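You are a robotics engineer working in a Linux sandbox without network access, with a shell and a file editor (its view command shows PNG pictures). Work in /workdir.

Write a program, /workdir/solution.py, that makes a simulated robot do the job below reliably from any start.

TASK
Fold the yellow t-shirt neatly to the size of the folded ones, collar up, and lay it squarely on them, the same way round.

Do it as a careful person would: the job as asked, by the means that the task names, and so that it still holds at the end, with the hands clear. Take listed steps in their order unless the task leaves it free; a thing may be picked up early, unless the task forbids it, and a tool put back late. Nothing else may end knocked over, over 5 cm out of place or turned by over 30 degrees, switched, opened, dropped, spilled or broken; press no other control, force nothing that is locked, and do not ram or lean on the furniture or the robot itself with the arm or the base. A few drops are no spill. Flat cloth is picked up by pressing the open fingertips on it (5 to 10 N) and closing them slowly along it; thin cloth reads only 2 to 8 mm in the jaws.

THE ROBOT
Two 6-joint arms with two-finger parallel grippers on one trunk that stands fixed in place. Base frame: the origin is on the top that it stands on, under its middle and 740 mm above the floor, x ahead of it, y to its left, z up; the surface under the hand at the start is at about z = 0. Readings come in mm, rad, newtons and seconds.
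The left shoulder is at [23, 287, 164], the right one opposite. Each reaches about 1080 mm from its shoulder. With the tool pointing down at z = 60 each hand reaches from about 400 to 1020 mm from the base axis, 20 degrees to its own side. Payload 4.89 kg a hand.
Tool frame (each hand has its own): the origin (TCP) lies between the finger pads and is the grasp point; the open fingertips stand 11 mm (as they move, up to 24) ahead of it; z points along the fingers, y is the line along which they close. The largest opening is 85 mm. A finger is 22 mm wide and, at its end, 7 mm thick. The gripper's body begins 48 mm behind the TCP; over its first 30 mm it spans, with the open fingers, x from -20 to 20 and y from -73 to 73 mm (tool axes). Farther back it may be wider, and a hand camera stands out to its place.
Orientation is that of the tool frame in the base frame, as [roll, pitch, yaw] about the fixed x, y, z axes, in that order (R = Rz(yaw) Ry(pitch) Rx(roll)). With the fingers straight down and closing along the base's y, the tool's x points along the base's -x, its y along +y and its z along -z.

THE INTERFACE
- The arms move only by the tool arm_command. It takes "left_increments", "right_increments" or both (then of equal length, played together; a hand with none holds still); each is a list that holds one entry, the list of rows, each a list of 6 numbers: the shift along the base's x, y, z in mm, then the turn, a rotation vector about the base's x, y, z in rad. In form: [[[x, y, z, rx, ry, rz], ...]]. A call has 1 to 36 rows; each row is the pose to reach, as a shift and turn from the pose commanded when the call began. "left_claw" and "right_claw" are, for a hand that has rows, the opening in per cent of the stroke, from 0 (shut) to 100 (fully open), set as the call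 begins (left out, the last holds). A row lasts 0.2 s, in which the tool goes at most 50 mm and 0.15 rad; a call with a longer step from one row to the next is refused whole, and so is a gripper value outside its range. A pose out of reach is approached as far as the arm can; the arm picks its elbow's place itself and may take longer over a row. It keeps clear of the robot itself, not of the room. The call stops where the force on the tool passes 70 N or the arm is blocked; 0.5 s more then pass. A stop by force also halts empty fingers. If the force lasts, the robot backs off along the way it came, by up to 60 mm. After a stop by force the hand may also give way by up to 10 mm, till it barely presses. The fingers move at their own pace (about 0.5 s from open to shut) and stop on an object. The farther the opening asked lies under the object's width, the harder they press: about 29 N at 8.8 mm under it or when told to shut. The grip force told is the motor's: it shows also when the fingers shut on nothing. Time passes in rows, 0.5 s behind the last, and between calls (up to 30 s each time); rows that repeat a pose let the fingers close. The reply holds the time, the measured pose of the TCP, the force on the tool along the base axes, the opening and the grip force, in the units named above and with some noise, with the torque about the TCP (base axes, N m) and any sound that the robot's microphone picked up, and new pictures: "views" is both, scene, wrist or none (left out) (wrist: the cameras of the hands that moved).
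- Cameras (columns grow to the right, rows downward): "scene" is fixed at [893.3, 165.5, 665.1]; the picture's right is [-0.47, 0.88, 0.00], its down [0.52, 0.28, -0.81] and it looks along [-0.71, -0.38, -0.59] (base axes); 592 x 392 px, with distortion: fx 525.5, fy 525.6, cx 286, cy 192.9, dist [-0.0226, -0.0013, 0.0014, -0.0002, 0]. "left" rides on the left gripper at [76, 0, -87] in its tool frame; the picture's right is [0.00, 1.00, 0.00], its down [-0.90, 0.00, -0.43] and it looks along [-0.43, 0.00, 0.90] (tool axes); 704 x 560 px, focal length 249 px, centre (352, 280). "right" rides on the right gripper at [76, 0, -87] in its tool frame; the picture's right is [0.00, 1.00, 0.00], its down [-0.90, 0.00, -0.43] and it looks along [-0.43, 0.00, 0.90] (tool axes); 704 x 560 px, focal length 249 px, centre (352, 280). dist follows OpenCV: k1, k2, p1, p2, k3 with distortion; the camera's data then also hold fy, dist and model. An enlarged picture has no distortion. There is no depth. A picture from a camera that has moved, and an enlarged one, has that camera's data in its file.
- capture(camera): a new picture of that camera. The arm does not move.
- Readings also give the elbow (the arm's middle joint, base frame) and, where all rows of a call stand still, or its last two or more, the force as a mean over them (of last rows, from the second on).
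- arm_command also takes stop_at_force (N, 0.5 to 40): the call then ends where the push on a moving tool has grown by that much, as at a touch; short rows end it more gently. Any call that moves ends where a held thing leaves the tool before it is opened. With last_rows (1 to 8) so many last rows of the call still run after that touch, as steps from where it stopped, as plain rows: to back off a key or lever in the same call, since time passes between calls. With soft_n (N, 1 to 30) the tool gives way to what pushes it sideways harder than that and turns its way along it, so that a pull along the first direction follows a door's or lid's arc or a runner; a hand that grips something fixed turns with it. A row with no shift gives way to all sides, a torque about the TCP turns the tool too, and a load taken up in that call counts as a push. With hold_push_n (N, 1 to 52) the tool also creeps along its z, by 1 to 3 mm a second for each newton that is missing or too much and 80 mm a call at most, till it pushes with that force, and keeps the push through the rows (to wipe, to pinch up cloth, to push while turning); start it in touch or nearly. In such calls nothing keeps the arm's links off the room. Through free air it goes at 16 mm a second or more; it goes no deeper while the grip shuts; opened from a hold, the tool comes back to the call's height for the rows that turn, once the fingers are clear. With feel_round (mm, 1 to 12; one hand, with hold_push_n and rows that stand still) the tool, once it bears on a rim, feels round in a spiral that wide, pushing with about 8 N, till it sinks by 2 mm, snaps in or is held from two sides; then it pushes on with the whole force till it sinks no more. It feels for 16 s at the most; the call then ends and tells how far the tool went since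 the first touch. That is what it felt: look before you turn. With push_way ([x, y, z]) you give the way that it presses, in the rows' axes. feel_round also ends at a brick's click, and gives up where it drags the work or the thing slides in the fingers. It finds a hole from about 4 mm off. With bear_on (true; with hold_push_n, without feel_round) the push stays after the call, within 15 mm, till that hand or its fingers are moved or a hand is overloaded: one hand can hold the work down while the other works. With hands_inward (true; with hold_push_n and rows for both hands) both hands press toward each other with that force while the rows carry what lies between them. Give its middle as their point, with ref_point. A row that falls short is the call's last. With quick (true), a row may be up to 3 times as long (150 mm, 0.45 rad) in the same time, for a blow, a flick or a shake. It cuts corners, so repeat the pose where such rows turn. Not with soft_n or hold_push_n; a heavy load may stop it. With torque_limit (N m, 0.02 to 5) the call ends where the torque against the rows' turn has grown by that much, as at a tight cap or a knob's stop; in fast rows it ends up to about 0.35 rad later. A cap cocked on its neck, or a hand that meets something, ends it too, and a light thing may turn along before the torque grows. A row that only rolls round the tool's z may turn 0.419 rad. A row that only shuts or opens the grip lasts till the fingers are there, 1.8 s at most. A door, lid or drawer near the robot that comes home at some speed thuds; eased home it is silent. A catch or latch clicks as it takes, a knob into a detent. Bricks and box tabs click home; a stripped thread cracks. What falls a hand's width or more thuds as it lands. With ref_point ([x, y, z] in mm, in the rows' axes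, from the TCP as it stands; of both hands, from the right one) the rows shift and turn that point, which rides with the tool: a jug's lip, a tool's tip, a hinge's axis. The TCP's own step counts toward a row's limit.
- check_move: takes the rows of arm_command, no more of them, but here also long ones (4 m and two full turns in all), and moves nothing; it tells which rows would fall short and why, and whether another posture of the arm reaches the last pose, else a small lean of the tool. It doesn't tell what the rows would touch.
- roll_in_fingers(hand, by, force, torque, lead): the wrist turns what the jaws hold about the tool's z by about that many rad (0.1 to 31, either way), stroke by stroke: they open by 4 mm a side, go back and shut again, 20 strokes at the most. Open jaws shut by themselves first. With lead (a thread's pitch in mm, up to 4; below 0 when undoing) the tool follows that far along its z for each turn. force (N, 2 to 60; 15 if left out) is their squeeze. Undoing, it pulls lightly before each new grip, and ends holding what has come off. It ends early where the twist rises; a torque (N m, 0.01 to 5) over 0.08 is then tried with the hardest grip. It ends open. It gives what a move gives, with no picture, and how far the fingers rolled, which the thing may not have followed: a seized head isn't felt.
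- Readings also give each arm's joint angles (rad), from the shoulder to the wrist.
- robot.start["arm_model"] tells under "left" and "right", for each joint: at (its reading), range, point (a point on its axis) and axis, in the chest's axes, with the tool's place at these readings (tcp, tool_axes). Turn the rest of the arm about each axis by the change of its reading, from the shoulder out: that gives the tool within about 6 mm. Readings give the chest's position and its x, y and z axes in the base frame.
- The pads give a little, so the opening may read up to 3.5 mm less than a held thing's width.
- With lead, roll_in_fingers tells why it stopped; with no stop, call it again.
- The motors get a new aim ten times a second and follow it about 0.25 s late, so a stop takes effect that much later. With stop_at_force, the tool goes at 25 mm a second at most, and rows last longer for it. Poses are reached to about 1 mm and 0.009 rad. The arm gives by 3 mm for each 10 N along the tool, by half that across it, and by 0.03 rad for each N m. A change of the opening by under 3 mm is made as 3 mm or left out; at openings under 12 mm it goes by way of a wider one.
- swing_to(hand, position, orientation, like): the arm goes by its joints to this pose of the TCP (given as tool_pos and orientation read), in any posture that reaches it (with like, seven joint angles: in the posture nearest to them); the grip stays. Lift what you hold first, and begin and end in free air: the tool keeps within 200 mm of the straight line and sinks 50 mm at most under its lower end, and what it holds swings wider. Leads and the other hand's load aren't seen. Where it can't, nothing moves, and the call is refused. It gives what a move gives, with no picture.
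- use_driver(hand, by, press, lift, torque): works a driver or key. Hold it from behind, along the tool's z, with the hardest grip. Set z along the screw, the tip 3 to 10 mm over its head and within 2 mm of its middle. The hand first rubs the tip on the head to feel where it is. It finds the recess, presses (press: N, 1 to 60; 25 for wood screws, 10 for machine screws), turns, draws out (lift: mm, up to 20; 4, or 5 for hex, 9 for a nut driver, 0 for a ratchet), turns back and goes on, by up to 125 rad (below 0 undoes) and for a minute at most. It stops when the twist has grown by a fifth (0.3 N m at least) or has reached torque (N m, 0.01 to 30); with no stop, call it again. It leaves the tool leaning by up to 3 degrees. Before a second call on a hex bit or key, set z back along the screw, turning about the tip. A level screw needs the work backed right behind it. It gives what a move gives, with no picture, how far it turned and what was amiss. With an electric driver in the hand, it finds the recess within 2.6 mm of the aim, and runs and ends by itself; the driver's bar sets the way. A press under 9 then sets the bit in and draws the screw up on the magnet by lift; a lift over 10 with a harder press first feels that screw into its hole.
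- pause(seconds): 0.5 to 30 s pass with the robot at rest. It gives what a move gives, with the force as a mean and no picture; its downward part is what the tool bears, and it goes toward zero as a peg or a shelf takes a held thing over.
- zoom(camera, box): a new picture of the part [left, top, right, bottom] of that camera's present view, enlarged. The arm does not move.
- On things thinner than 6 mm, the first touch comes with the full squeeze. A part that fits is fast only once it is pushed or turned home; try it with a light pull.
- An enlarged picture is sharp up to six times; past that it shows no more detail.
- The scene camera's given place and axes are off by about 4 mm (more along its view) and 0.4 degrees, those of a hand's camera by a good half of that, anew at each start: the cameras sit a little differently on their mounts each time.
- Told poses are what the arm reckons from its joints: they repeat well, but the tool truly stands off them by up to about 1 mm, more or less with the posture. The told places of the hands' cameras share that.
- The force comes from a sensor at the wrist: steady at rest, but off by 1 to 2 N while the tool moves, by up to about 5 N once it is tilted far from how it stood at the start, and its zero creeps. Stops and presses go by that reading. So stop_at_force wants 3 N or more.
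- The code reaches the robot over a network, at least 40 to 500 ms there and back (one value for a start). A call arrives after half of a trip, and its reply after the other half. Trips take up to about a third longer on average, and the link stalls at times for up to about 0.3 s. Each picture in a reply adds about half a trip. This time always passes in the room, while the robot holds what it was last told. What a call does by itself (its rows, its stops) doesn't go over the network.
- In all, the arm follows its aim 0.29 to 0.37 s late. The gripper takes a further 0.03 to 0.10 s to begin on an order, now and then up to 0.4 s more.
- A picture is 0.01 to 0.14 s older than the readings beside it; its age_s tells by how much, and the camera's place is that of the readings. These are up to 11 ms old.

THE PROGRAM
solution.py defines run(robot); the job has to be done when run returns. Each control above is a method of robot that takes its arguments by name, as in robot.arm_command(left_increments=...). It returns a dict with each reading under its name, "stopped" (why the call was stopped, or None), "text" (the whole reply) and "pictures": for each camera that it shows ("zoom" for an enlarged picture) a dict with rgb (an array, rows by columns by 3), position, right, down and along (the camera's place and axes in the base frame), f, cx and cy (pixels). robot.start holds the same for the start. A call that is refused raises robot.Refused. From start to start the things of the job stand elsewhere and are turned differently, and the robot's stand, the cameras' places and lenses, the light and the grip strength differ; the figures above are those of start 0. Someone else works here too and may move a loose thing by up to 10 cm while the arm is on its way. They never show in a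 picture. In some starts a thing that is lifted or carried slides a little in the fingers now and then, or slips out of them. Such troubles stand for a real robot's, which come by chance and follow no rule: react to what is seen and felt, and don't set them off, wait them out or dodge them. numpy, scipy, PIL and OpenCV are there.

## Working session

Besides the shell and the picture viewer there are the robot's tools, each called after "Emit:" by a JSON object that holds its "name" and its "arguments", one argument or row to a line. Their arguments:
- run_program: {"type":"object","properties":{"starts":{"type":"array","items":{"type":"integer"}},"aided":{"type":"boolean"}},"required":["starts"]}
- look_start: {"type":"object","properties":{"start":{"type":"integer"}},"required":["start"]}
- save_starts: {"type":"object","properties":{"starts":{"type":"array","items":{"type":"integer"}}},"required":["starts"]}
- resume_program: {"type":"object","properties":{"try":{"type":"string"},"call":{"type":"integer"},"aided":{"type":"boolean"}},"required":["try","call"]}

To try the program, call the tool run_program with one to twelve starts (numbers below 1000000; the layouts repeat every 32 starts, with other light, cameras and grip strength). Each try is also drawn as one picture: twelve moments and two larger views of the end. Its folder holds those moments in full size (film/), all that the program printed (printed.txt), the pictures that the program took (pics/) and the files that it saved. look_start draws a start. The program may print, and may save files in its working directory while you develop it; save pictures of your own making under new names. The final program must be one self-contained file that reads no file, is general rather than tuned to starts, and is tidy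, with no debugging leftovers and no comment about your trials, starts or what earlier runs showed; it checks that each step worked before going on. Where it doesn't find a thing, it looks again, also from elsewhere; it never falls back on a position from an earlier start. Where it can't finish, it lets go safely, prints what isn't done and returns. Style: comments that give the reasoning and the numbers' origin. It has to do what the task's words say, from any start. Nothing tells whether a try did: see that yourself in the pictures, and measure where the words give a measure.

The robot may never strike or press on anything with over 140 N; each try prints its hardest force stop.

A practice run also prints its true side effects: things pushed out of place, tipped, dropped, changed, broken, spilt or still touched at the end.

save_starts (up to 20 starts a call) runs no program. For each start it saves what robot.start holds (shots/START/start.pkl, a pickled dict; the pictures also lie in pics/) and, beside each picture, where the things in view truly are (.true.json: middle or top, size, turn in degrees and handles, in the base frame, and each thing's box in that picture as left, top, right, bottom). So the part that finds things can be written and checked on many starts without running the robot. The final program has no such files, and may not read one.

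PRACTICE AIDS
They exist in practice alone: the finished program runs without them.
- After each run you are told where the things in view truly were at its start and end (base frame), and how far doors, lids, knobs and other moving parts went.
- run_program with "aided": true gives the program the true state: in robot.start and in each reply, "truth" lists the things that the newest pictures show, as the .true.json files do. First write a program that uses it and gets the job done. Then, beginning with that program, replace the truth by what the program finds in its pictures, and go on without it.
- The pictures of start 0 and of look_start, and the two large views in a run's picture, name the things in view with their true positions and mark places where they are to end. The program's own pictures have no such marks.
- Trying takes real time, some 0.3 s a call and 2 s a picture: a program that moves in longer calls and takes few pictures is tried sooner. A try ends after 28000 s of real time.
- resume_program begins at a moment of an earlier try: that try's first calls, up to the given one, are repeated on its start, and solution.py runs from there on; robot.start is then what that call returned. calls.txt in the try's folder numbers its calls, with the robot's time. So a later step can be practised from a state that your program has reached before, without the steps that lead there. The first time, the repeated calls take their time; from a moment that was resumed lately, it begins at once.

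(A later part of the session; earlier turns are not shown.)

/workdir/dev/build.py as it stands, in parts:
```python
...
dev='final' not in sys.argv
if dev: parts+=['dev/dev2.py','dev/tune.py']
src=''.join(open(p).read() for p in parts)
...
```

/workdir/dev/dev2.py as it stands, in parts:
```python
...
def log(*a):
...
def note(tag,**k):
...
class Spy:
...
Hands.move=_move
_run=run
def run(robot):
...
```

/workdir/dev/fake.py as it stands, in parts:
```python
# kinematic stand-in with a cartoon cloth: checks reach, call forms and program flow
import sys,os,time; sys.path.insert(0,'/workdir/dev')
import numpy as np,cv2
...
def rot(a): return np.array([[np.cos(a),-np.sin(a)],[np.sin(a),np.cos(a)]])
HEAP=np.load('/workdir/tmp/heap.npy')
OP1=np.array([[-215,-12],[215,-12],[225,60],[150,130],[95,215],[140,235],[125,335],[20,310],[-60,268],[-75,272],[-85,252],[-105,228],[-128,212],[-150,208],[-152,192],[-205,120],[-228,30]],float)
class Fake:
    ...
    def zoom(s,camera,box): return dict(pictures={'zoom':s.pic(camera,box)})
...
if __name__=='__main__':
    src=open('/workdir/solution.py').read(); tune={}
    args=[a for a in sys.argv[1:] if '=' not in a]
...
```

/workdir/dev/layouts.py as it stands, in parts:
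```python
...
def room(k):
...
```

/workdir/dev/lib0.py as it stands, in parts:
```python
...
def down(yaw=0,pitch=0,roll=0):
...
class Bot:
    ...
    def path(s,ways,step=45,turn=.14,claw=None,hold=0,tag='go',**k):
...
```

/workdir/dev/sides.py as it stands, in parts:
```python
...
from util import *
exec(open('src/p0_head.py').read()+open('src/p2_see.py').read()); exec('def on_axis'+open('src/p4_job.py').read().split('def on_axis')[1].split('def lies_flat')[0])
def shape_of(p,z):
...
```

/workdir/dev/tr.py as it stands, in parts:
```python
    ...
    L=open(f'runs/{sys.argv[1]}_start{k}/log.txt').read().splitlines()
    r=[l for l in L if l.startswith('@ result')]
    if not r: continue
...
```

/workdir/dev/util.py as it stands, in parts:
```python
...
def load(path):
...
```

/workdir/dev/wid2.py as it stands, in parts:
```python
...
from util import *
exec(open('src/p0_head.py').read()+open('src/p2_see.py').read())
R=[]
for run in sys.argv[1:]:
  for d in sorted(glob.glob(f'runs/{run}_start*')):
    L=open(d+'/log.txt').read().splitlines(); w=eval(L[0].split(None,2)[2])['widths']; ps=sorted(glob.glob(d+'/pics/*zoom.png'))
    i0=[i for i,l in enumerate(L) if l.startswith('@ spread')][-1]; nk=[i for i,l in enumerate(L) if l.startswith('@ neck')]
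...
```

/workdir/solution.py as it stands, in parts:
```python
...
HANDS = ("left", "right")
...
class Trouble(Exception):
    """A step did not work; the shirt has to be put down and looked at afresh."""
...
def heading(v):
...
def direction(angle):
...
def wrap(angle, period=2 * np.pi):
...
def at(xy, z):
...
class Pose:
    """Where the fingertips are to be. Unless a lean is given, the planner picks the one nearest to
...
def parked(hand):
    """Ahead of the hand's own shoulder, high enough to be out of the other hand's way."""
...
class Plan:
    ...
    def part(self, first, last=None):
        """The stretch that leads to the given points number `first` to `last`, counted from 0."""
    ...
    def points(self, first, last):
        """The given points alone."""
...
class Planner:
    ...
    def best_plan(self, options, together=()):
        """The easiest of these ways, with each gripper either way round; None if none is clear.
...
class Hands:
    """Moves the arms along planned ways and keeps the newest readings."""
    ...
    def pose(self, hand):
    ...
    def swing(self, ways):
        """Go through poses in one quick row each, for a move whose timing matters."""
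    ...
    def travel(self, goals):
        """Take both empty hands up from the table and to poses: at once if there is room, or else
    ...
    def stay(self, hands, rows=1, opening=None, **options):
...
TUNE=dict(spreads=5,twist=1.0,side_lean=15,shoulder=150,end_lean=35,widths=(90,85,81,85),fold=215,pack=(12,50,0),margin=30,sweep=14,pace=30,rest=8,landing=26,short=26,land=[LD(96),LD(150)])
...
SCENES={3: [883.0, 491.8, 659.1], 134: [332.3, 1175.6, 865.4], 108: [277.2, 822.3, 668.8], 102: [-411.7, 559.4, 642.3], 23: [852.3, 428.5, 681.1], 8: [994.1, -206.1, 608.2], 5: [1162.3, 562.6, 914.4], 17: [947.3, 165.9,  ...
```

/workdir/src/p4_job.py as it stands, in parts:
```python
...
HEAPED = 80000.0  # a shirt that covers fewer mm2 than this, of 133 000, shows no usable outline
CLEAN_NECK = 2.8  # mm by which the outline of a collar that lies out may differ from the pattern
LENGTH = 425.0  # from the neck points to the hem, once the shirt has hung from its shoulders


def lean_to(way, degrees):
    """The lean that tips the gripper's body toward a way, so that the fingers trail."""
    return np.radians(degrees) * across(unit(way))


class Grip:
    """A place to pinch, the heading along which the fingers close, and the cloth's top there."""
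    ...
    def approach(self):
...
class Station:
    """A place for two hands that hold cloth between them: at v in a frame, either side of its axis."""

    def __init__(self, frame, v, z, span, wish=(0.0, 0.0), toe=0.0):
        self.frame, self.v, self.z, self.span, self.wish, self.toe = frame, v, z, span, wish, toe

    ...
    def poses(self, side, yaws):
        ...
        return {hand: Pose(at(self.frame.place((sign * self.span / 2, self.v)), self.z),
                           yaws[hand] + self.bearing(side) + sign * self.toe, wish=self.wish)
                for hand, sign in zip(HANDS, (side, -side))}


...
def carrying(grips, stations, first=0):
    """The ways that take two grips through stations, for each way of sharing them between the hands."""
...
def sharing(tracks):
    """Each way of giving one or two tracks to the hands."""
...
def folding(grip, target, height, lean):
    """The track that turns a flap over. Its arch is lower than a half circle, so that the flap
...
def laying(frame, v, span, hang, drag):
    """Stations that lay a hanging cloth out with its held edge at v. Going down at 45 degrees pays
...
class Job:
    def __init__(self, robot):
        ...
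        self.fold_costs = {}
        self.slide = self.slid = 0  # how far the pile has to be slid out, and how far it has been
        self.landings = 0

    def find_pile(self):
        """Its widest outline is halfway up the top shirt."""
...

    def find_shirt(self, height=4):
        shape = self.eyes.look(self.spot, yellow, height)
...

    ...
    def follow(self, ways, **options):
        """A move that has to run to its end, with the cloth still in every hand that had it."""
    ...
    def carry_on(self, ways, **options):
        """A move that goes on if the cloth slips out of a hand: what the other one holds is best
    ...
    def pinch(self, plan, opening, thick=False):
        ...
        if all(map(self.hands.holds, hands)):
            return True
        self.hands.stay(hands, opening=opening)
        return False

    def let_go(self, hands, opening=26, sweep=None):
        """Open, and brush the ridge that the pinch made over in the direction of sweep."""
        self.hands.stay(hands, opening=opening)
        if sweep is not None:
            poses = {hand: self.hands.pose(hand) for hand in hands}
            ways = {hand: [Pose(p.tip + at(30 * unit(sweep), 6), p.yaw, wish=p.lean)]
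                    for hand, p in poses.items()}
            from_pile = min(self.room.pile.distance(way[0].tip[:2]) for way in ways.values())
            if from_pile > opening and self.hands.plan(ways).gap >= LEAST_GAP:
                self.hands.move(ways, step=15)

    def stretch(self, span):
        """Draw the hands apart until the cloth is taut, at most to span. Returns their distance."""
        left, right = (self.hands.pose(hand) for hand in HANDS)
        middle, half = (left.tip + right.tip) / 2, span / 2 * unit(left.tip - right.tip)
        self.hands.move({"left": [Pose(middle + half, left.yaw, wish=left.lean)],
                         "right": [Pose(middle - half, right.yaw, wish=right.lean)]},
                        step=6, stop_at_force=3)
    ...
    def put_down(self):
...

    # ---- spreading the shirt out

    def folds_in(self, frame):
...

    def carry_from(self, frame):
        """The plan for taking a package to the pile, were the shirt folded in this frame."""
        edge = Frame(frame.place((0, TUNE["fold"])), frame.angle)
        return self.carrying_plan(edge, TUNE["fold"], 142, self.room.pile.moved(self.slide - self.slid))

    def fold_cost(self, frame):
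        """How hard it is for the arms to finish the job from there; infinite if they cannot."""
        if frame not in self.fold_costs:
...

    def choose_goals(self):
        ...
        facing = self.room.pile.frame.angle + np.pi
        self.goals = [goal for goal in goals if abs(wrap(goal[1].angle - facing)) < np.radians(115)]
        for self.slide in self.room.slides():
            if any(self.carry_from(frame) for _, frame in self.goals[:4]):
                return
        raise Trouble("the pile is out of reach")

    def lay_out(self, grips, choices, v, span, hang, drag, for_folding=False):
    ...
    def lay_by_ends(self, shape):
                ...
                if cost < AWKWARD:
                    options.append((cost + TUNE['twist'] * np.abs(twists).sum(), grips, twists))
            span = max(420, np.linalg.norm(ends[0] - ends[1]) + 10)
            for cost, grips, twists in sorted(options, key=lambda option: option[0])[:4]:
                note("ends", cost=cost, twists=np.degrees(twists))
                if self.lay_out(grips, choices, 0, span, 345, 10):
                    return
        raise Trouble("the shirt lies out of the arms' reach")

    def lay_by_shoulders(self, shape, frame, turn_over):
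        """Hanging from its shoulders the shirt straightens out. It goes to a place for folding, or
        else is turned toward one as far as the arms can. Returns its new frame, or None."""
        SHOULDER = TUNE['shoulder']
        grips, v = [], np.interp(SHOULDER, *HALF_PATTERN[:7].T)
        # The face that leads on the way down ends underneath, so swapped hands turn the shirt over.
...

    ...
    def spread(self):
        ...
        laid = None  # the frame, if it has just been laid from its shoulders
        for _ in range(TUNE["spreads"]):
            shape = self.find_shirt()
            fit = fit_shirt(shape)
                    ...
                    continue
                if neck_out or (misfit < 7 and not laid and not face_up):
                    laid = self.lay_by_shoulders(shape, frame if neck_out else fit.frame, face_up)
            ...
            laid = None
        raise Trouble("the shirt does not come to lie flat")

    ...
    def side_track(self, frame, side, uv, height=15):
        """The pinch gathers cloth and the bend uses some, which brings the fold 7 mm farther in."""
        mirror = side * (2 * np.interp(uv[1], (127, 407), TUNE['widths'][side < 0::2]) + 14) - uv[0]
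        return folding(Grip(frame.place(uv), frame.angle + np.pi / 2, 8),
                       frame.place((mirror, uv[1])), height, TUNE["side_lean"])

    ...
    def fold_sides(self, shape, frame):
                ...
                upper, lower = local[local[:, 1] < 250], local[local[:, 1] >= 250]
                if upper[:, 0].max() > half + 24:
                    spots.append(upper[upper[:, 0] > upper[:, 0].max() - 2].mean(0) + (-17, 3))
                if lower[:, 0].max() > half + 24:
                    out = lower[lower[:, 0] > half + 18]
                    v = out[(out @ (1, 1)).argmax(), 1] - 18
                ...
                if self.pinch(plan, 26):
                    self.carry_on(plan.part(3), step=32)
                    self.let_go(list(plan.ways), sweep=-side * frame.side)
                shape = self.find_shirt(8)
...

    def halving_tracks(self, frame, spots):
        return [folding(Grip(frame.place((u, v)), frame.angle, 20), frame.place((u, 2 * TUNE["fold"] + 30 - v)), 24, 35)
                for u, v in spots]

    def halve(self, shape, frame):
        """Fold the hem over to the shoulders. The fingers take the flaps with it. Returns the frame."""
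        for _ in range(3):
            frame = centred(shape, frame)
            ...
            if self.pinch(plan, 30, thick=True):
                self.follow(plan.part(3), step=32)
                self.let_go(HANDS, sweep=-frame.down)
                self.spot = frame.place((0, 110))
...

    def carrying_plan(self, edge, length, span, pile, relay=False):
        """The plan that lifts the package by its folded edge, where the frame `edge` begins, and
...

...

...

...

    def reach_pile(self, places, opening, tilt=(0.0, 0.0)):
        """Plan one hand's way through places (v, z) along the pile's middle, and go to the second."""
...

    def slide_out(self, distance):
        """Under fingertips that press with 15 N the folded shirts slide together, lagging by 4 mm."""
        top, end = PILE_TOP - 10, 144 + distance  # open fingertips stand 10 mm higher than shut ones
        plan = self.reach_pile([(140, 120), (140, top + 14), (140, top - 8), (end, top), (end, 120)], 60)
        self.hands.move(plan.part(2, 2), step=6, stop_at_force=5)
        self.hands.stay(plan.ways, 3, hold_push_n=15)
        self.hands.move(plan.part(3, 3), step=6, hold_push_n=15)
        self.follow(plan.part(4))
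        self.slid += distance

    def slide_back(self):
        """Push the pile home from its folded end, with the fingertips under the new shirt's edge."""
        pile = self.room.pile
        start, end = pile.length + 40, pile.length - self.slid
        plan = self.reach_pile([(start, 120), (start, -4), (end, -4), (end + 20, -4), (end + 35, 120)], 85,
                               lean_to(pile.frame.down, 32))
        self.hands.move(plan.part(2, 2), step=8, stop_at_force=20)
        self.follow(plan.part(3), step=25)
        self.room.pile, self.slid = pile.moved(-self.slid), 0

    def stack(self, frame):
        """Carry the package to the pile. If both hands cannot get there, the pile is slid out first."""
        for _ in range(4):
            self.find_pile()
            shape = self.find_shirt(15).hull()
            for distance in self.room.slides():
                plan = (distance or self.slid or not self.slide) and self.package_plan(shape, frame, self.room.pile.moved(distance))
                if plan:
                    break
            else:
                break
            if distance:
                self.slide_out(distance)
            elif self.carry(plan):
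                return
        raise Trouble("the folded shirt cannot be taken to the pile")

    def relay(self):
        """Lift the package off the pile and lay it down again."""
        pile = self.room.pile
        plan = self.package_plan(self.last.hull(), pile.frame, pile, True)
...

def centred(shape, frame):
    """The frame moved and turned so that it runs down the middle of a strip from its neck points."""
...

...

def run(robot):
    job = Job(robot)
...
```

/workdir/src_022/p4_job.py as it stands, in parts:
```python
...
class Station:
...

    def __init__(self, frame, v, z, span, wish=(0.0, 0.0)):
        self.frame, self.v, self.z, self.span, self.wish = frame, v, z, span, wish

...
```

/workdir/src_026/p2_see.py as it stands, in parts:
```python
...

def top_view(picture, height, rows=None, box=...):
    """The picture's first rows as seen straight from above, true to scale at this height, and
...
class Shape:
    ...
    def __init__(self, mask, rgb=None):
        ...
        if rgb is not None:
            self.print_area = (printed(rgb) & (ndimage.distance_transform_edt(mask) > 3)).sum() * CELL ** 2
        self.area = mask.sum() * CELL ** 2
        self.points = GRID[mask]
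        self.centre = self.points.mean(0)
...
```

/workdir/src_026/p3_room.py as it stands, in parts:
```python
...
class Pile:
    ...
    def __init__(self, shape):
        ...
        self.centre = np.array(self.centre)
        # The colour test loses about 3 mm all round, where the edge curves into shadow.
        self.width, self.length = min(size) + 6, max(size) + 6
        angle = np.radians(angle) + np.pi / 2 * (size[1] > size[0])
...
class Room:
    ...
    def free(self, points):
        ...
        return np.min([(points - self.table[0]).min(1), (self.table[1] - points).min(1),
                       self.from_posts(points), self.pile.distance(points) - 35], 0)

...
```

```bash
cd /workdir; python3 - <<'E'
s=open('src/p4_job.py').read()
def rep(a,b,n=1):
    global s
    assert s.count(a)>=1,a
    s=s.replace(a,b)
def block(a,b,new):
    global s
    i=s.index(a); j=s.index(b,i) if b else len(s); s=s[:i]+new+s[j:]
rep('''once the shirt has hung from its shoulders
''','''once the shirt has hung from its shoulders
SHOULDER = 150.0  # from the middle to the sleeve seams
# How far inside the pile's width each side is folded, at the sleeve and at the hem. The folds
# loosen by about that much while the package hangs from the hands.
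SIDE_INSETS = {1: (10, 16), -1: (14, 13)}
END_INSET = 12.0  # the same for the fold across
''')
rep("wish=(0.0, 0.0), toe=0.0):\n        self.frame, self.v, self.z, self.span, self.wish, self.toe = frame, v, z, span, wish, toe",
    "wish=(0.0, 0.0)):\n        self.frame, self.v, self.z, self.span, self.wish = frame, v, z, span, wish")
rep(" + sign * self.toe","")
rep('''        self.slide = self.slid = 0  # how far the pile has to be slid out, and how far it has been
        self.landings = 0
''','''        self.slide = 0  # how far the pile has to be slid out for both hands to reach it
        self.home = None  # where it stood, once it has been slid
''')
rep('''    def find_shirt(self''','''    def slid(self):
        pile = self.room.pile
        return 0 if self.home is None else (pile.centre - self.home) @ pile.frame.down

    def find_shirt(self''')
block("    def carry_from(","    def fold_cost(",'''    def carry_from(self, frame):
        """The plan for taking a package to the pile, were the shirt folded in this frame."""
        pile = self.room.pile.moved(self.slide - self.slid())
        length = pile.length - END_INSET
        return self.carrying_plan(Frame(frame.place((0, length)), frame.angle), length, pile.width - 50, pile)

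''')
rep("TUNE['twist'] * np.abs","np.abs")
rep("options.append((cost + np.abs(twists).sum(), grips, twists))","options.append((cost + np.abs(twists).sum(), grips))")
rep("for cost, grips, twists in sorted","for _, grips in sorted")
rep('''                note("ends", cost=cost, twists=np.degrees(twists))\n''','')
rep("        SHOULDER = TUNE['shoulder']\n","")
rep('''                    return
        raise Trouble("the shirt lies out of the arms' reach")
''','''                    return True
        return False

    def lay_by_one(self, shape, points):
        """Hanging from a single point of its edge, a shirt that is still folded falls open. The
        first of these points that a hand can reach is taken."""
        goal = self.goals[0][1]
        for point, twist in itertools.product(points, np.radians([90, 0, 45, -45])):
            spot, inward = shape.nearest(point)
            floor = PILE_TOP * (self.room.pile.distance(spot + 12 * inward) < 5)
            grip = Grip(spot + 12 * inward, heading(inward) + twist, 30, floor)
            places = [at(grip.xy, floor + 220)] + [at(goal.place((0, station.v)), station.z)
                                                   for station in laying(goal, 0, 0, LENGTH + 20, 20)]
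            plan = self.planner.best_plan(sharing([grip.approach() + [Pose(p, grip.yaw) for p in places]]))
            if plan and self.pinch(plan, 26, thick=floor > 0):
                self.carry_on(plan.part(3), step=40)
                self.let_go(list(plan.ways))
                self.spot = goal.place((0, LENGTH / 2))
                return
        raise Trouble("the shirt lies out of the arms' reach")
''')
rep('''        for _ in range(TUNE["spreads"]):
''','''        stuck = False  # whether it has just been laid from its ends, which should have opened it
        for _ in range(12):
''')
block("                if neck_out or (misfit < 7",'        raise Trouble("the shirt does not come','''                # If hanging from the shoulders left much of it hidden, a flap was caught in a pinch.
                if (neck_out and (not laid or shape.area > 112000)) or (misfit < 7 and not laid and not face_up):
                    laid = self.lay_by_shoulders(shape, frame if neck_out else fit.frame, face_up)
                    if laid:
                        stuck = False
                        continue
            stuck = not (stuck and shape.area < 0.75 * HEAPED) and self.lay_by_ends(shape)
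            if not stuck:
                tips = sorted(shape.tips(), key=lambda tip: -np.linalg.norm(tip - shape.centre))
                self.lay_by_one(shape, [*frame.place([(51, 0), (-51, 0)])] * int(neck_out) + tips)
            laid = None
''')
rep("mirror = side * (2 * np.interp(uv[1], (127, 407), TUNE['widths'][side < 0::2]) + 14) - uv[0]",
    "fold = self.room.pile.width / 2 - np.interp(uv[1], (127, 407), SIDE_INSETS[side])")
rep('''frame.place((mirror, uv[1])), height, TUNE["side_lean"])''','''frame.place((side * 2 * (fold + 7) - uv[0], uv[1])), height, 15)''')
rep("> half + 24","> half + 21"); rep("> half + 18","> half + 15")
block("    def halving_tracks(","    def halve(",'''    def halving_tracks(self, frame, spots):
        """This thicker pinch and bend bring the fold 15 mm farther in."""
        fold = self.room.pile.length - END_INSET
        return [folding(Grip(frame.place((u, v)), frame.angle, 20), frame.place((u, 2 * (fold + 15) - v)), 24, 35)
                for u, v in spots]

''')
rep('''                self.follow(plan.part(3), step=32)
                self.let_go(HANDS, sweep=-frame.down)''','''                self.carry_on(plan.part(3), step=32)
                self.let_go(HANDS, sweep=-frame.down)''')
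block("    def carrying_plan(","    def reach_pile(",'''    def carrying_plan(self, edge, length, span, pile, on_pile=False):
        """The plan that lifts the package by its folded edge, where the frame `edge` begins, and
        lays it on the pile, collar first. Coming from the table, it is turned over by that."""
        floor, way = (PILE_TOP, -1) if on_pile else (0, 1)
        start = Frame(edge.place((0, -12)), edge.angle + np.pi * on_pile)
        grips = [Grip(start.place((side * span / 2, 0)), start.angle, 35, floor) for side in (1, -1)]
        hang, end = PILE_TOP + length - 12, (pile.length + length) / 2 - 22
        # The grippers lean the way they go, unless that is toward the robot.
        wish = lean_to(pile.frame.down, 35 * (pile.frame.down[0] > 0))
        # Held by its fold, the hem half stands 55 mm out and would be run over. A quick move back
        # that lasts half a swing throws it to the collar end just as it touches down.
        for back in (14, 24):
            landing = [(back + 150, hang + 30), (back + 75, hang + 25), (back, hang + 15), (back, hang - 33),
                       (back + 35, hang - 47), (back + 75, hang - 61), (152, PILE_TOP + 105),
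                       (end, PILE_TOP + 22), (end + 14, PILE_TOP + 40), (end + 14, PILE_TOP + 100)]
            # The side that was folded last opens more as it hangs, so the landing begins 6 mm off.
            asides, leans = [-6] * 6 + [-3, 0, 0, 0], [0.5] * 6 + [0.7, 1, 1, 0.5]
            stations = [Station(start, -40 * way, floor + 130, span), Station(start, -100 * way, hang + 30, span)]
            stations += [Station(Frame(pile.frame.place((u, v)), pile.frame.angle + np.pi), 0, z, span, lean * wish)
                         for (v, z), u, lean in zip(landing, asides, leans)]
            plan = self.planner.best_plan(carrying(grips, stations), together=[5])
            if plan:
                return plan
        return None

    def package_plan(self, shape, frame, pile, on_pile=False):
        """The carrying plan for a package with this silhouette, whose collar end is at the frame."""
        ends = [shape.ends(frame, u=u)[1] for u in (55, -55)]
        sides, length = shape.ends(frame, v=min(ends) - 30), np.mean(ends) - shape.ends(frame, u=0)[0]
        note("package", ends=np.array(ends), length=length, u=np.array([shape.ends(frame, v=v) for v in (60, 120, min(ends) - 30)]))
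        edge = Frame(frame.place((sides.mean(), np.mean(ends) - 2)),
                     frame.angle - np.arctan2(ends[0] - ends[1], 110) / 2)
        # The fingers take it 15 mm inside its sides, or as near to that as the arms allow.
        plans = (self.carrying_plan(edge, length - 8 * on_pile, np.ptp(sides) - 30 + change, pile, on_pile)
                 for change in (0, 8, -10, -20))
        return next(filter(None, plans), None)

    def carry(self, plan):
        """Follow a carrying plan. Returns whether the package could be taken."""
        if not self.pinch(plan, 50, thick=True):
            return False
        note("landing")
        # It swings with a period of about four rows. Landing askew it would stay so, hence the
        # gentle pace and the rest before the landing.
        self.follow(plan.part(3, 5), step=30, ramp=4)
        self.hands.stay(HANDS, 8)
        self.spot = self.room.pile.centre
        self.hands.swing(plan.points(6, 10))
        self.follow(plan.part(11, 12), step=26, ramp=3)
        self.hands.stay(HANDS, opening=36)
        self.hands.move(plan.part(13), step=20)
        return True

''')
block("    def slide_out(","def centred(",'''    def slide_out(self, distance):
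        """Under fingertips that press with 15 N the folded shirts slide together, lagging by 4 mm."""
        top, end = PILE_TOP - 10, 144 + distance  # open fingertips stand 10 mm higher than shut ones
        plan = self.reach_pile([(140, 120), (140, top + 14), (140, top - 8), (end, top), (end, 120)], 60)
        self.home = self.room.pile.centre if self.home is None else self.home
        self.hands.move(plan.part(2, 2), step=6, stop_at_force=5)
        self.hands.stay(plan.ways, 3, hold_push_n=15)
        self.hands.move(plan.part(3, 3), step=6, hold_push_n=15)
        self.hands.move(plan.part(4))
        self.room.pile = self.room.pile.moved(distance)

    def slide_back(self):
        """Push the pile home from its folded end, with the fingertips under the new shirt's edge."""
        def middle():
            near = pile.distance(GRID) < 130
            return self.eyes.look(pile.centre, lambda rgb: near & (yellow(rgb) | teal(rgb)), PILE_TOP).centre

        for _ in range(3):
            if self.slid() < 20:
                return
            pile = self.room.pile
            before, start, end = middle(), pile.length + 40, pile.length - 2 - self.slid()
            plan = self.reach_pile([(start, 120), (start, -4), (end, -4), (end + 20, -4), (end + 35, 120)],
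                                   85, lean_to(pile.frame.down, 32))
            self.hands.move(plan.part(2, 2), step=8, stop_at_force=20)
            self.hands.move(plan.part(3), step=25)
            self.room.pile = pile.moved((middle() - before) @ pile.frame.down)
            self.spot = self.room.pile.centre
            note("slid", left=self.slid())
        if self.slid() >= 20:
            raise Trouble("the pile is not back in its place")

    def stack(self, frame):
        """Carry the package to the pile. If both hands cannot get there, the pile is slid out first."""
        for _ in range(4):
            self.find_pile()
            pile, shape = self.room.pile, self.find_shirt(15).hull()
            # It will grow by some 10 mm each way when it is turned over.
            size = np.ptp(frame.local(shape.outline), axis=0) + 10
            if np.abs(size - (pile.width, pile.length)).max() > 40:
                raise Trouble("the folded shirt is not the size of the others")
            for distance in self.room.slides()[self.slide > 0 and self.home is None:]:
                plan = self.package_plan(shape, frame, pile.moved(distance))
                if plan:
                    break
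            else:
                break
            if distance:
                self.slide_out(distance)
            elif self.carry(plan):
                return
        raise Trouble("the folded shirt cannot be taken to the pile")

    def inspect(self):
        """The shirt's silhouette on the pile, and what is wrong with it, if anything."""
        shape = self.find_shirt(PILE_TOP + 14)
        note("result", **measures(shape, self.room.pile))
        return shape, flaw_of(shape, self.room.pile)

    def fold_and_stack(self):
        """One go at the job. Returns what is wrong with the outcome, if anything."""
        if not self.goals:
            self.find_pile()
            note("room", table=self.room.table, pile=self.room.pile.centre, angle=np.degrees(self.room.pile.frame.angle), size=np.array([self.room.pile.width, self.room.pile.length]))
            self.choose_goals()
            note("goals", slide=self.slide, n=len(self.goals), best=np.array([[c * 100, np.degrees(f.angle), *f.place((0, 207))] for c, f in self.goals[:3]]))
        self.stack(self.halve(*self.fold_sides(*self.spread())))
        shape, flaw = self.inspect()
        # Lifting it off and landing it again cures a skew, and costs far less than a new fold.
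        if flaw:
            pile = self.room.pile
            plan = self.package_plan(shape.hull(), pile.frame, pile, on_pile=True)
            if plan and self.carry(plan):
                shape, flaw = self.inspect()
        return flaw

    def take_off(self):
        """Lift the shirt off the pile by a neck point, where no other layer lies under it."""
        shape = self.find_shirt(PILE_TOP + 6)
        self.lay_by_one(shape, self.room.pile.frame.place([(51, -25), (-51, -25), (95, 0), (-95, 0)]))


''')
block("def run(robot)",None,'''def flaw_of(shape, pile):
    """What the task's measures find wrong with a shirt on the pile, or None."""
    local, size = pile.frame.local(shape.outline), np.array([pile.width, pile.length])
    low, high = local.min(0), local.max(0)
    if np.abs(high - low - size).max() > 25:
        return "the shirt is not the size of the others"
    # A strip 25 mm wide of the shirt below would show as 5000 mm2.
    edges = np.array([low, high - size]) + (pile.width / 2, 0)
    if np.abs(edges).max() > 24 or shape.bare_area > 5000:
        return "the shirt does not lie squarely on the pile"
    sides = np.array([shape.ends(pile.frame, v=v) for v in range(55, 196, 10)]) * (-1, 1)
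    if (sides - np.median(sides, 0)).max() > 15:
        return "something sticks out of the folded shirt"
    middle = Frame(pile.frame.place(((low[0] + high[0]) / 2, low[1])), pile.frame.angle)
    neck, misfit = on_neck(shape, middle)
    if shape.print_area < 800 or misfit > 7 or abs(middle.local(neck.origin)[0]) > 25:
        return "the collar does not show in the middle on top"
    return None


def run(robot):
    job, undone, stacked = Job(robot), [], False
    for _ in range(3):
        try:
            if stacked:
                stacked = False
                job.take_off()
            flaw, stacked = job.fold_and_stack(), True
        except Trouble as trouble:
            note("trouble", why=trouble)
            flaw = trouble
            job.put_down()
        if not flaw:
            break
    else:
        undone.append(flaw)
    for step in (job.slide_back, job.withdraw):
        try:
            step()
        except Trouble as trouble:
            undone.append(trouble)
    for what in undone:
        print("Not done:", what)
''')
rep('''    # ---- spreading the shirt out
''','''    def withdraw(self):
        """Take hands that are still near the table up and away."""
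        if min(self.hands.pose(hand).tip[2] for hand in HANDS) < 250:
            self.hands.travel({hand: parked(hand) for hand in HANDS})

    # ---- spreading the shirt out
''')
rep('''        self.goals = [goal for goal in goals if abs(wrap(goal[1].angle - facing)) < np.radians(115)]
        for self.slide in self.room.slides():
            if any(self.carry_from(frame) for _, frame in self.goals[:4]):
                return
''','''        goals = [goal for goal in goals if abs(wrap(goal[1].angle - facing)) < np.radians(115)]
        for self.slide in self.room.slides():
            if any(self.carry_from(frame) for _, frame in goals[:4]):
                self.goals = goals
                return
''')
open('src/p4_job.py','w').write(s)
s=open('src/p2_see.py').read()
rep('''.sum() * CELL ** 2
        self.area''','''.sum() * CELL ** 2
            self.bare_area = (teal(rgb) & (ndimage.distance_transform_edt(~mask) < 30)).sum() * CELL ** 2
        self.area''')
open('src/p2_see.py','w').write(s)
s=open('src/p3_room.py').read()
rep("loses about 3 mm all round","loses 5 to 6 mm all round"); rep("min(size) + 6, max(size) + 6","min(size) + 11, max(size) + 11")
rep("self.pile.distance(points) - 35]","self.pile.distance(points) - 33]")
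open('src/p3_room.py','w').write(s)
s=open('dev/dev2.py').read()
block("_run=run",None,'''def measures(shape,pile):
    local=pile.frame.local(shape.outline); low,high=local.min(0),local.max(0); m=dict(off=np.r_[low-(-pile.width/2,0),high-(pile.width/2,pile.length)],size=high-low)
    try:
        sides=np.array([shape.ends(pile.frame,v=v) for v in range(55,196,10)])*(-1,1)
        middle=Frame(pile.frame.place(((low[0]+high[0])/2,low[1])),pile.frame.angle); neck,misfit=on_neck(shape,middle)
        m.update(u=sides[[0,6,13]],stick=(sides-np.median(sides,0)).max(),neck=middle.local(neck.origin)[0],misfit=misfit)
    except Trouble: pass
    return dict(m,print=shape.print_area,bare=shape.bare_area,flaw=flaw_of(shape,pile),pile=pile.centre,angle=np.degrees(pile.frame.angle))
_run=run
def run(robot):
    import traceback
    p=robot.start['pictures'].get('scene')
    k=None
    if p is not None:
        k=min(SCENES,key=lambda k:np.linalg.norm(np.subtract(SCENES[k],p['position'])))
        if np.linalg.norm(np.subtract(SCENES[k],p['position']))>1: k=None
    log('variant',k,VARS.get(k))
    if k in VARS: inject(**VARS[k])
    try: _run(Spy(robot))
    except Exception as e:
        log(traceback.format_exc()); print('EXC',repr(e)[:100])
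''')
open('dev/dev2.py','w').write(s)
E
cat > dev/tune.py <<'E'
class Enough(BaseException): pass
def inject(slip=None,after=0,hand=0,stop=True,redo=False,budget=4300,scramble=None):
    """slip: name of the Job method in whose carrying move a hand opens"""
    st=dict(done=False); t0=time.time()
    mv=Hands.move
    def move(self,ways,*a,**k):
        names=[]; f=sys._getframe(1)
        while f: names.append(f.f_code.co_name); f=f.f_back
        if slip and not st['done'] and slip in names and 'pinch' not in names and all(map(self.holds,ways)) and len(next(iter(ways.values())))>2:
            st['done']=True; n=len(next(iter(ways.values()))); cut=max(1,int(n*after))
            mv(self,{h:w[:cut] for h,w in ways.items()},*a,**k)
            self.stay(list(ways) if hand==2 else [list(ways)[hand]],opening=30); log('@ injected'); return 'the held thing left the tool'
        return mv(self,ways,*a,**k)
    Hands.move=move
    if redo:
        def inspect(self):
            shape=self.find_shirt(PILE_TOP+14); note("result",**measures(shape,self.room.pile)); st['done']=True; log('@ injected'); return shape,'injected'
        Job.inspect=inspect; pp=Job.package_plan; Job.package_plan=lambda s,a,b,c,on_pile=False: None if on_pile else pp(s,a,b,c)
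    sp=Job.spread
    def spread(self):
        if scramble is not None and not st['done']:
            st['done']=True; sh=self.find_shirt(); self.lay_by_one(sh,[sh.centre+300*direction(a) for a in scramble+np.arange(6)]); log('@ injected')
        r=sp(self)
        if st['done'] and stop: log('@ recovered'); raise Trouble2('recovered')
        return r
    Job.spread=spread
    fs=Job.find_shirt
    def find(self,*a):
        r=fs(self,*a)
        if time.time()-t0>budget: raise Trouble2('time')
        return r
    Job.find_shirt=find
class Trouble2(Exception): pass
VARS={}
E
python3 dev/build.py; cat > dev/chk.py <<'E'
import sys,re,os; sys.path.insert(0,'/workdir/dev')
from util import *
g={}; os.chdir('/workdir/tmp'); exec(open('/workdir/solution.py').read(),g); os.chdir('/workdir')
for run in sys.argv[1:]:
  for d in sorted(glob.glob(f'runs/{run}_start*')):
    L=open(d+'/log.txt').read().splitlines(); ps=sorted(glob.glob(d+'/pics/*zoom.png')); l=[l for l in L if l.startswith('@ room')][0]
    pc=np.array(eval(l.split('pile=')[1].split(' angle')[0]),float); a=np.radians(float(l.split('angle=')[1].split()[0]))
    P=object.__new__(g['Pile']); P.centre=pc; P.width,P.length=189,227; P.frame=g['Frame'](pc-113.5*g['direction'](a),a)
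    for i in [i for i,l in enumerate(L) if l.startswith('@ result')]:
        rgb,seen=g['top_view'](load(ps[sum(' zoom ' in l for l in L[:i])-1]),56); sh=g['Shape'](g['largest'](g['yellow'](rgb)&seen),rgb); m=g['measures'](sh,P)
        print(d[5:].replace('_start',':'),*[str(np.round(m[k]).astype(int)) for k in ('off','size','stick','neck')],round(m['misfit'],1),int(m['print']),int(m['bare']),m['flaw'])
E
python3 dev/chk.py 024 026
```

```text
built 1675 lines
024:15 [-6 -6 15  5] [210 237] 9 2 1.4 2352 0 None
024:16 [  1 -10  10  13] [199 250] 6 20 3.5 3188 316 None
024:17 [ 10 -11  32   4] [211 242] 10 20 3.7 2980 1448 the shirt does not lie squarely on the pile
024:2 [ -5 -12   2   1] [195 239] 4 22 2.5 3388 160 None
024:20 [  4 -20   1   0] [186 246] 15 -26 6.4 1492 2440 something sticks out of the folded shirt
024:23 [  0 -15  -2   5] [187 247] 11 -6 7.8 2872 2388 the collar does not show in the middle on top
024:26 [-2 -8 15 10] [206 245] 4 20 3.2 3068 0 None
024:4 [ 9 -5  4  5] [184 237] 4 8 4.4 3036 176 None
024:6 [ 3 -3 25  7] [210 237] 8 4 2.2 2800 708 the shirt does not lie squarely on the pile
024:7 [  0 -10  10  10] [199 247] 4 26 3.5 3160 748 the collar does not show in the middle on top
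024:8 [  6 -12   7   4] [190 242] 3 14 3.3 3172 368 None
024:9 [ 10 -14  33   9] [211 250] 10 16 4.1 1740 1820 the shirt does not lie squarely on the pile
026:1 [-10  -9  -4  -3] [195 233] 2 16 2.9 2988 32 None
026:1 [-11  -7   7  -1] [208 233] 6 10 2.0 2988 788 None
026:13 [-8 -7 21 -4] [219 230] 10 12 1.6 852 0 the shirt is not the size of the others
026:13 [-13  -5  22  -3] [225 229] 9 8 1.7 856 828 the shirt is not the size of the others
026:14 [-14  -1  12  -4] [215 225] 4 -2 1.8 840 92 the shirt is not the size of the others
026:14 [-22  -6  25 -11] [235 222] 6 4 1.3 868 1620 the shirt is not the size of the others
026:17 [ 2 -2 18  5] [205 234] 15 -6 1.9 2920 0 None
026:17 [ 4 -3 16 -9] [201 221] 10 -2 2.5 568 976 the collar does not show in the middle on top
026:2 [-8 -4  7  0] [204 232] 4 20 1.8 3176 236 None
026:2 [-13  -7  14  -7] [216 228] 9 24 1.7 836 932 the shirt is not the size of the others
026:28 [-8 -7  1 -1] [198 233] 5 6 1.3 2996 0 None
026:28 [-5 -9  8 -9] [202 227] 3 2 1.2 828 0 None
026:5 [-12  -9   3   7] [203 243] 7 12 1.2 3156 0 None
026:5 [-10  -3  10   2] [209 232] 6 18 2.4 804 164 None
026:6 [ 3 -8 20 -1] [206 234] 9 14 1.3 2688 316 None
026:7 [-9 -9 -3  5] [195 240] 3 12 1.5 3296 0 None
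026:7 [-12 -14   2  -4] [203 237] 7 10 1.2 872 0 None
026:9 [ -1 -11   9   6] [199 244] 10 6 1.6 3036 0 None
026:9 [-14  -5  12   5] [215 237] 11 8 1.5 3024 0 the shirt is not the size of the others
```

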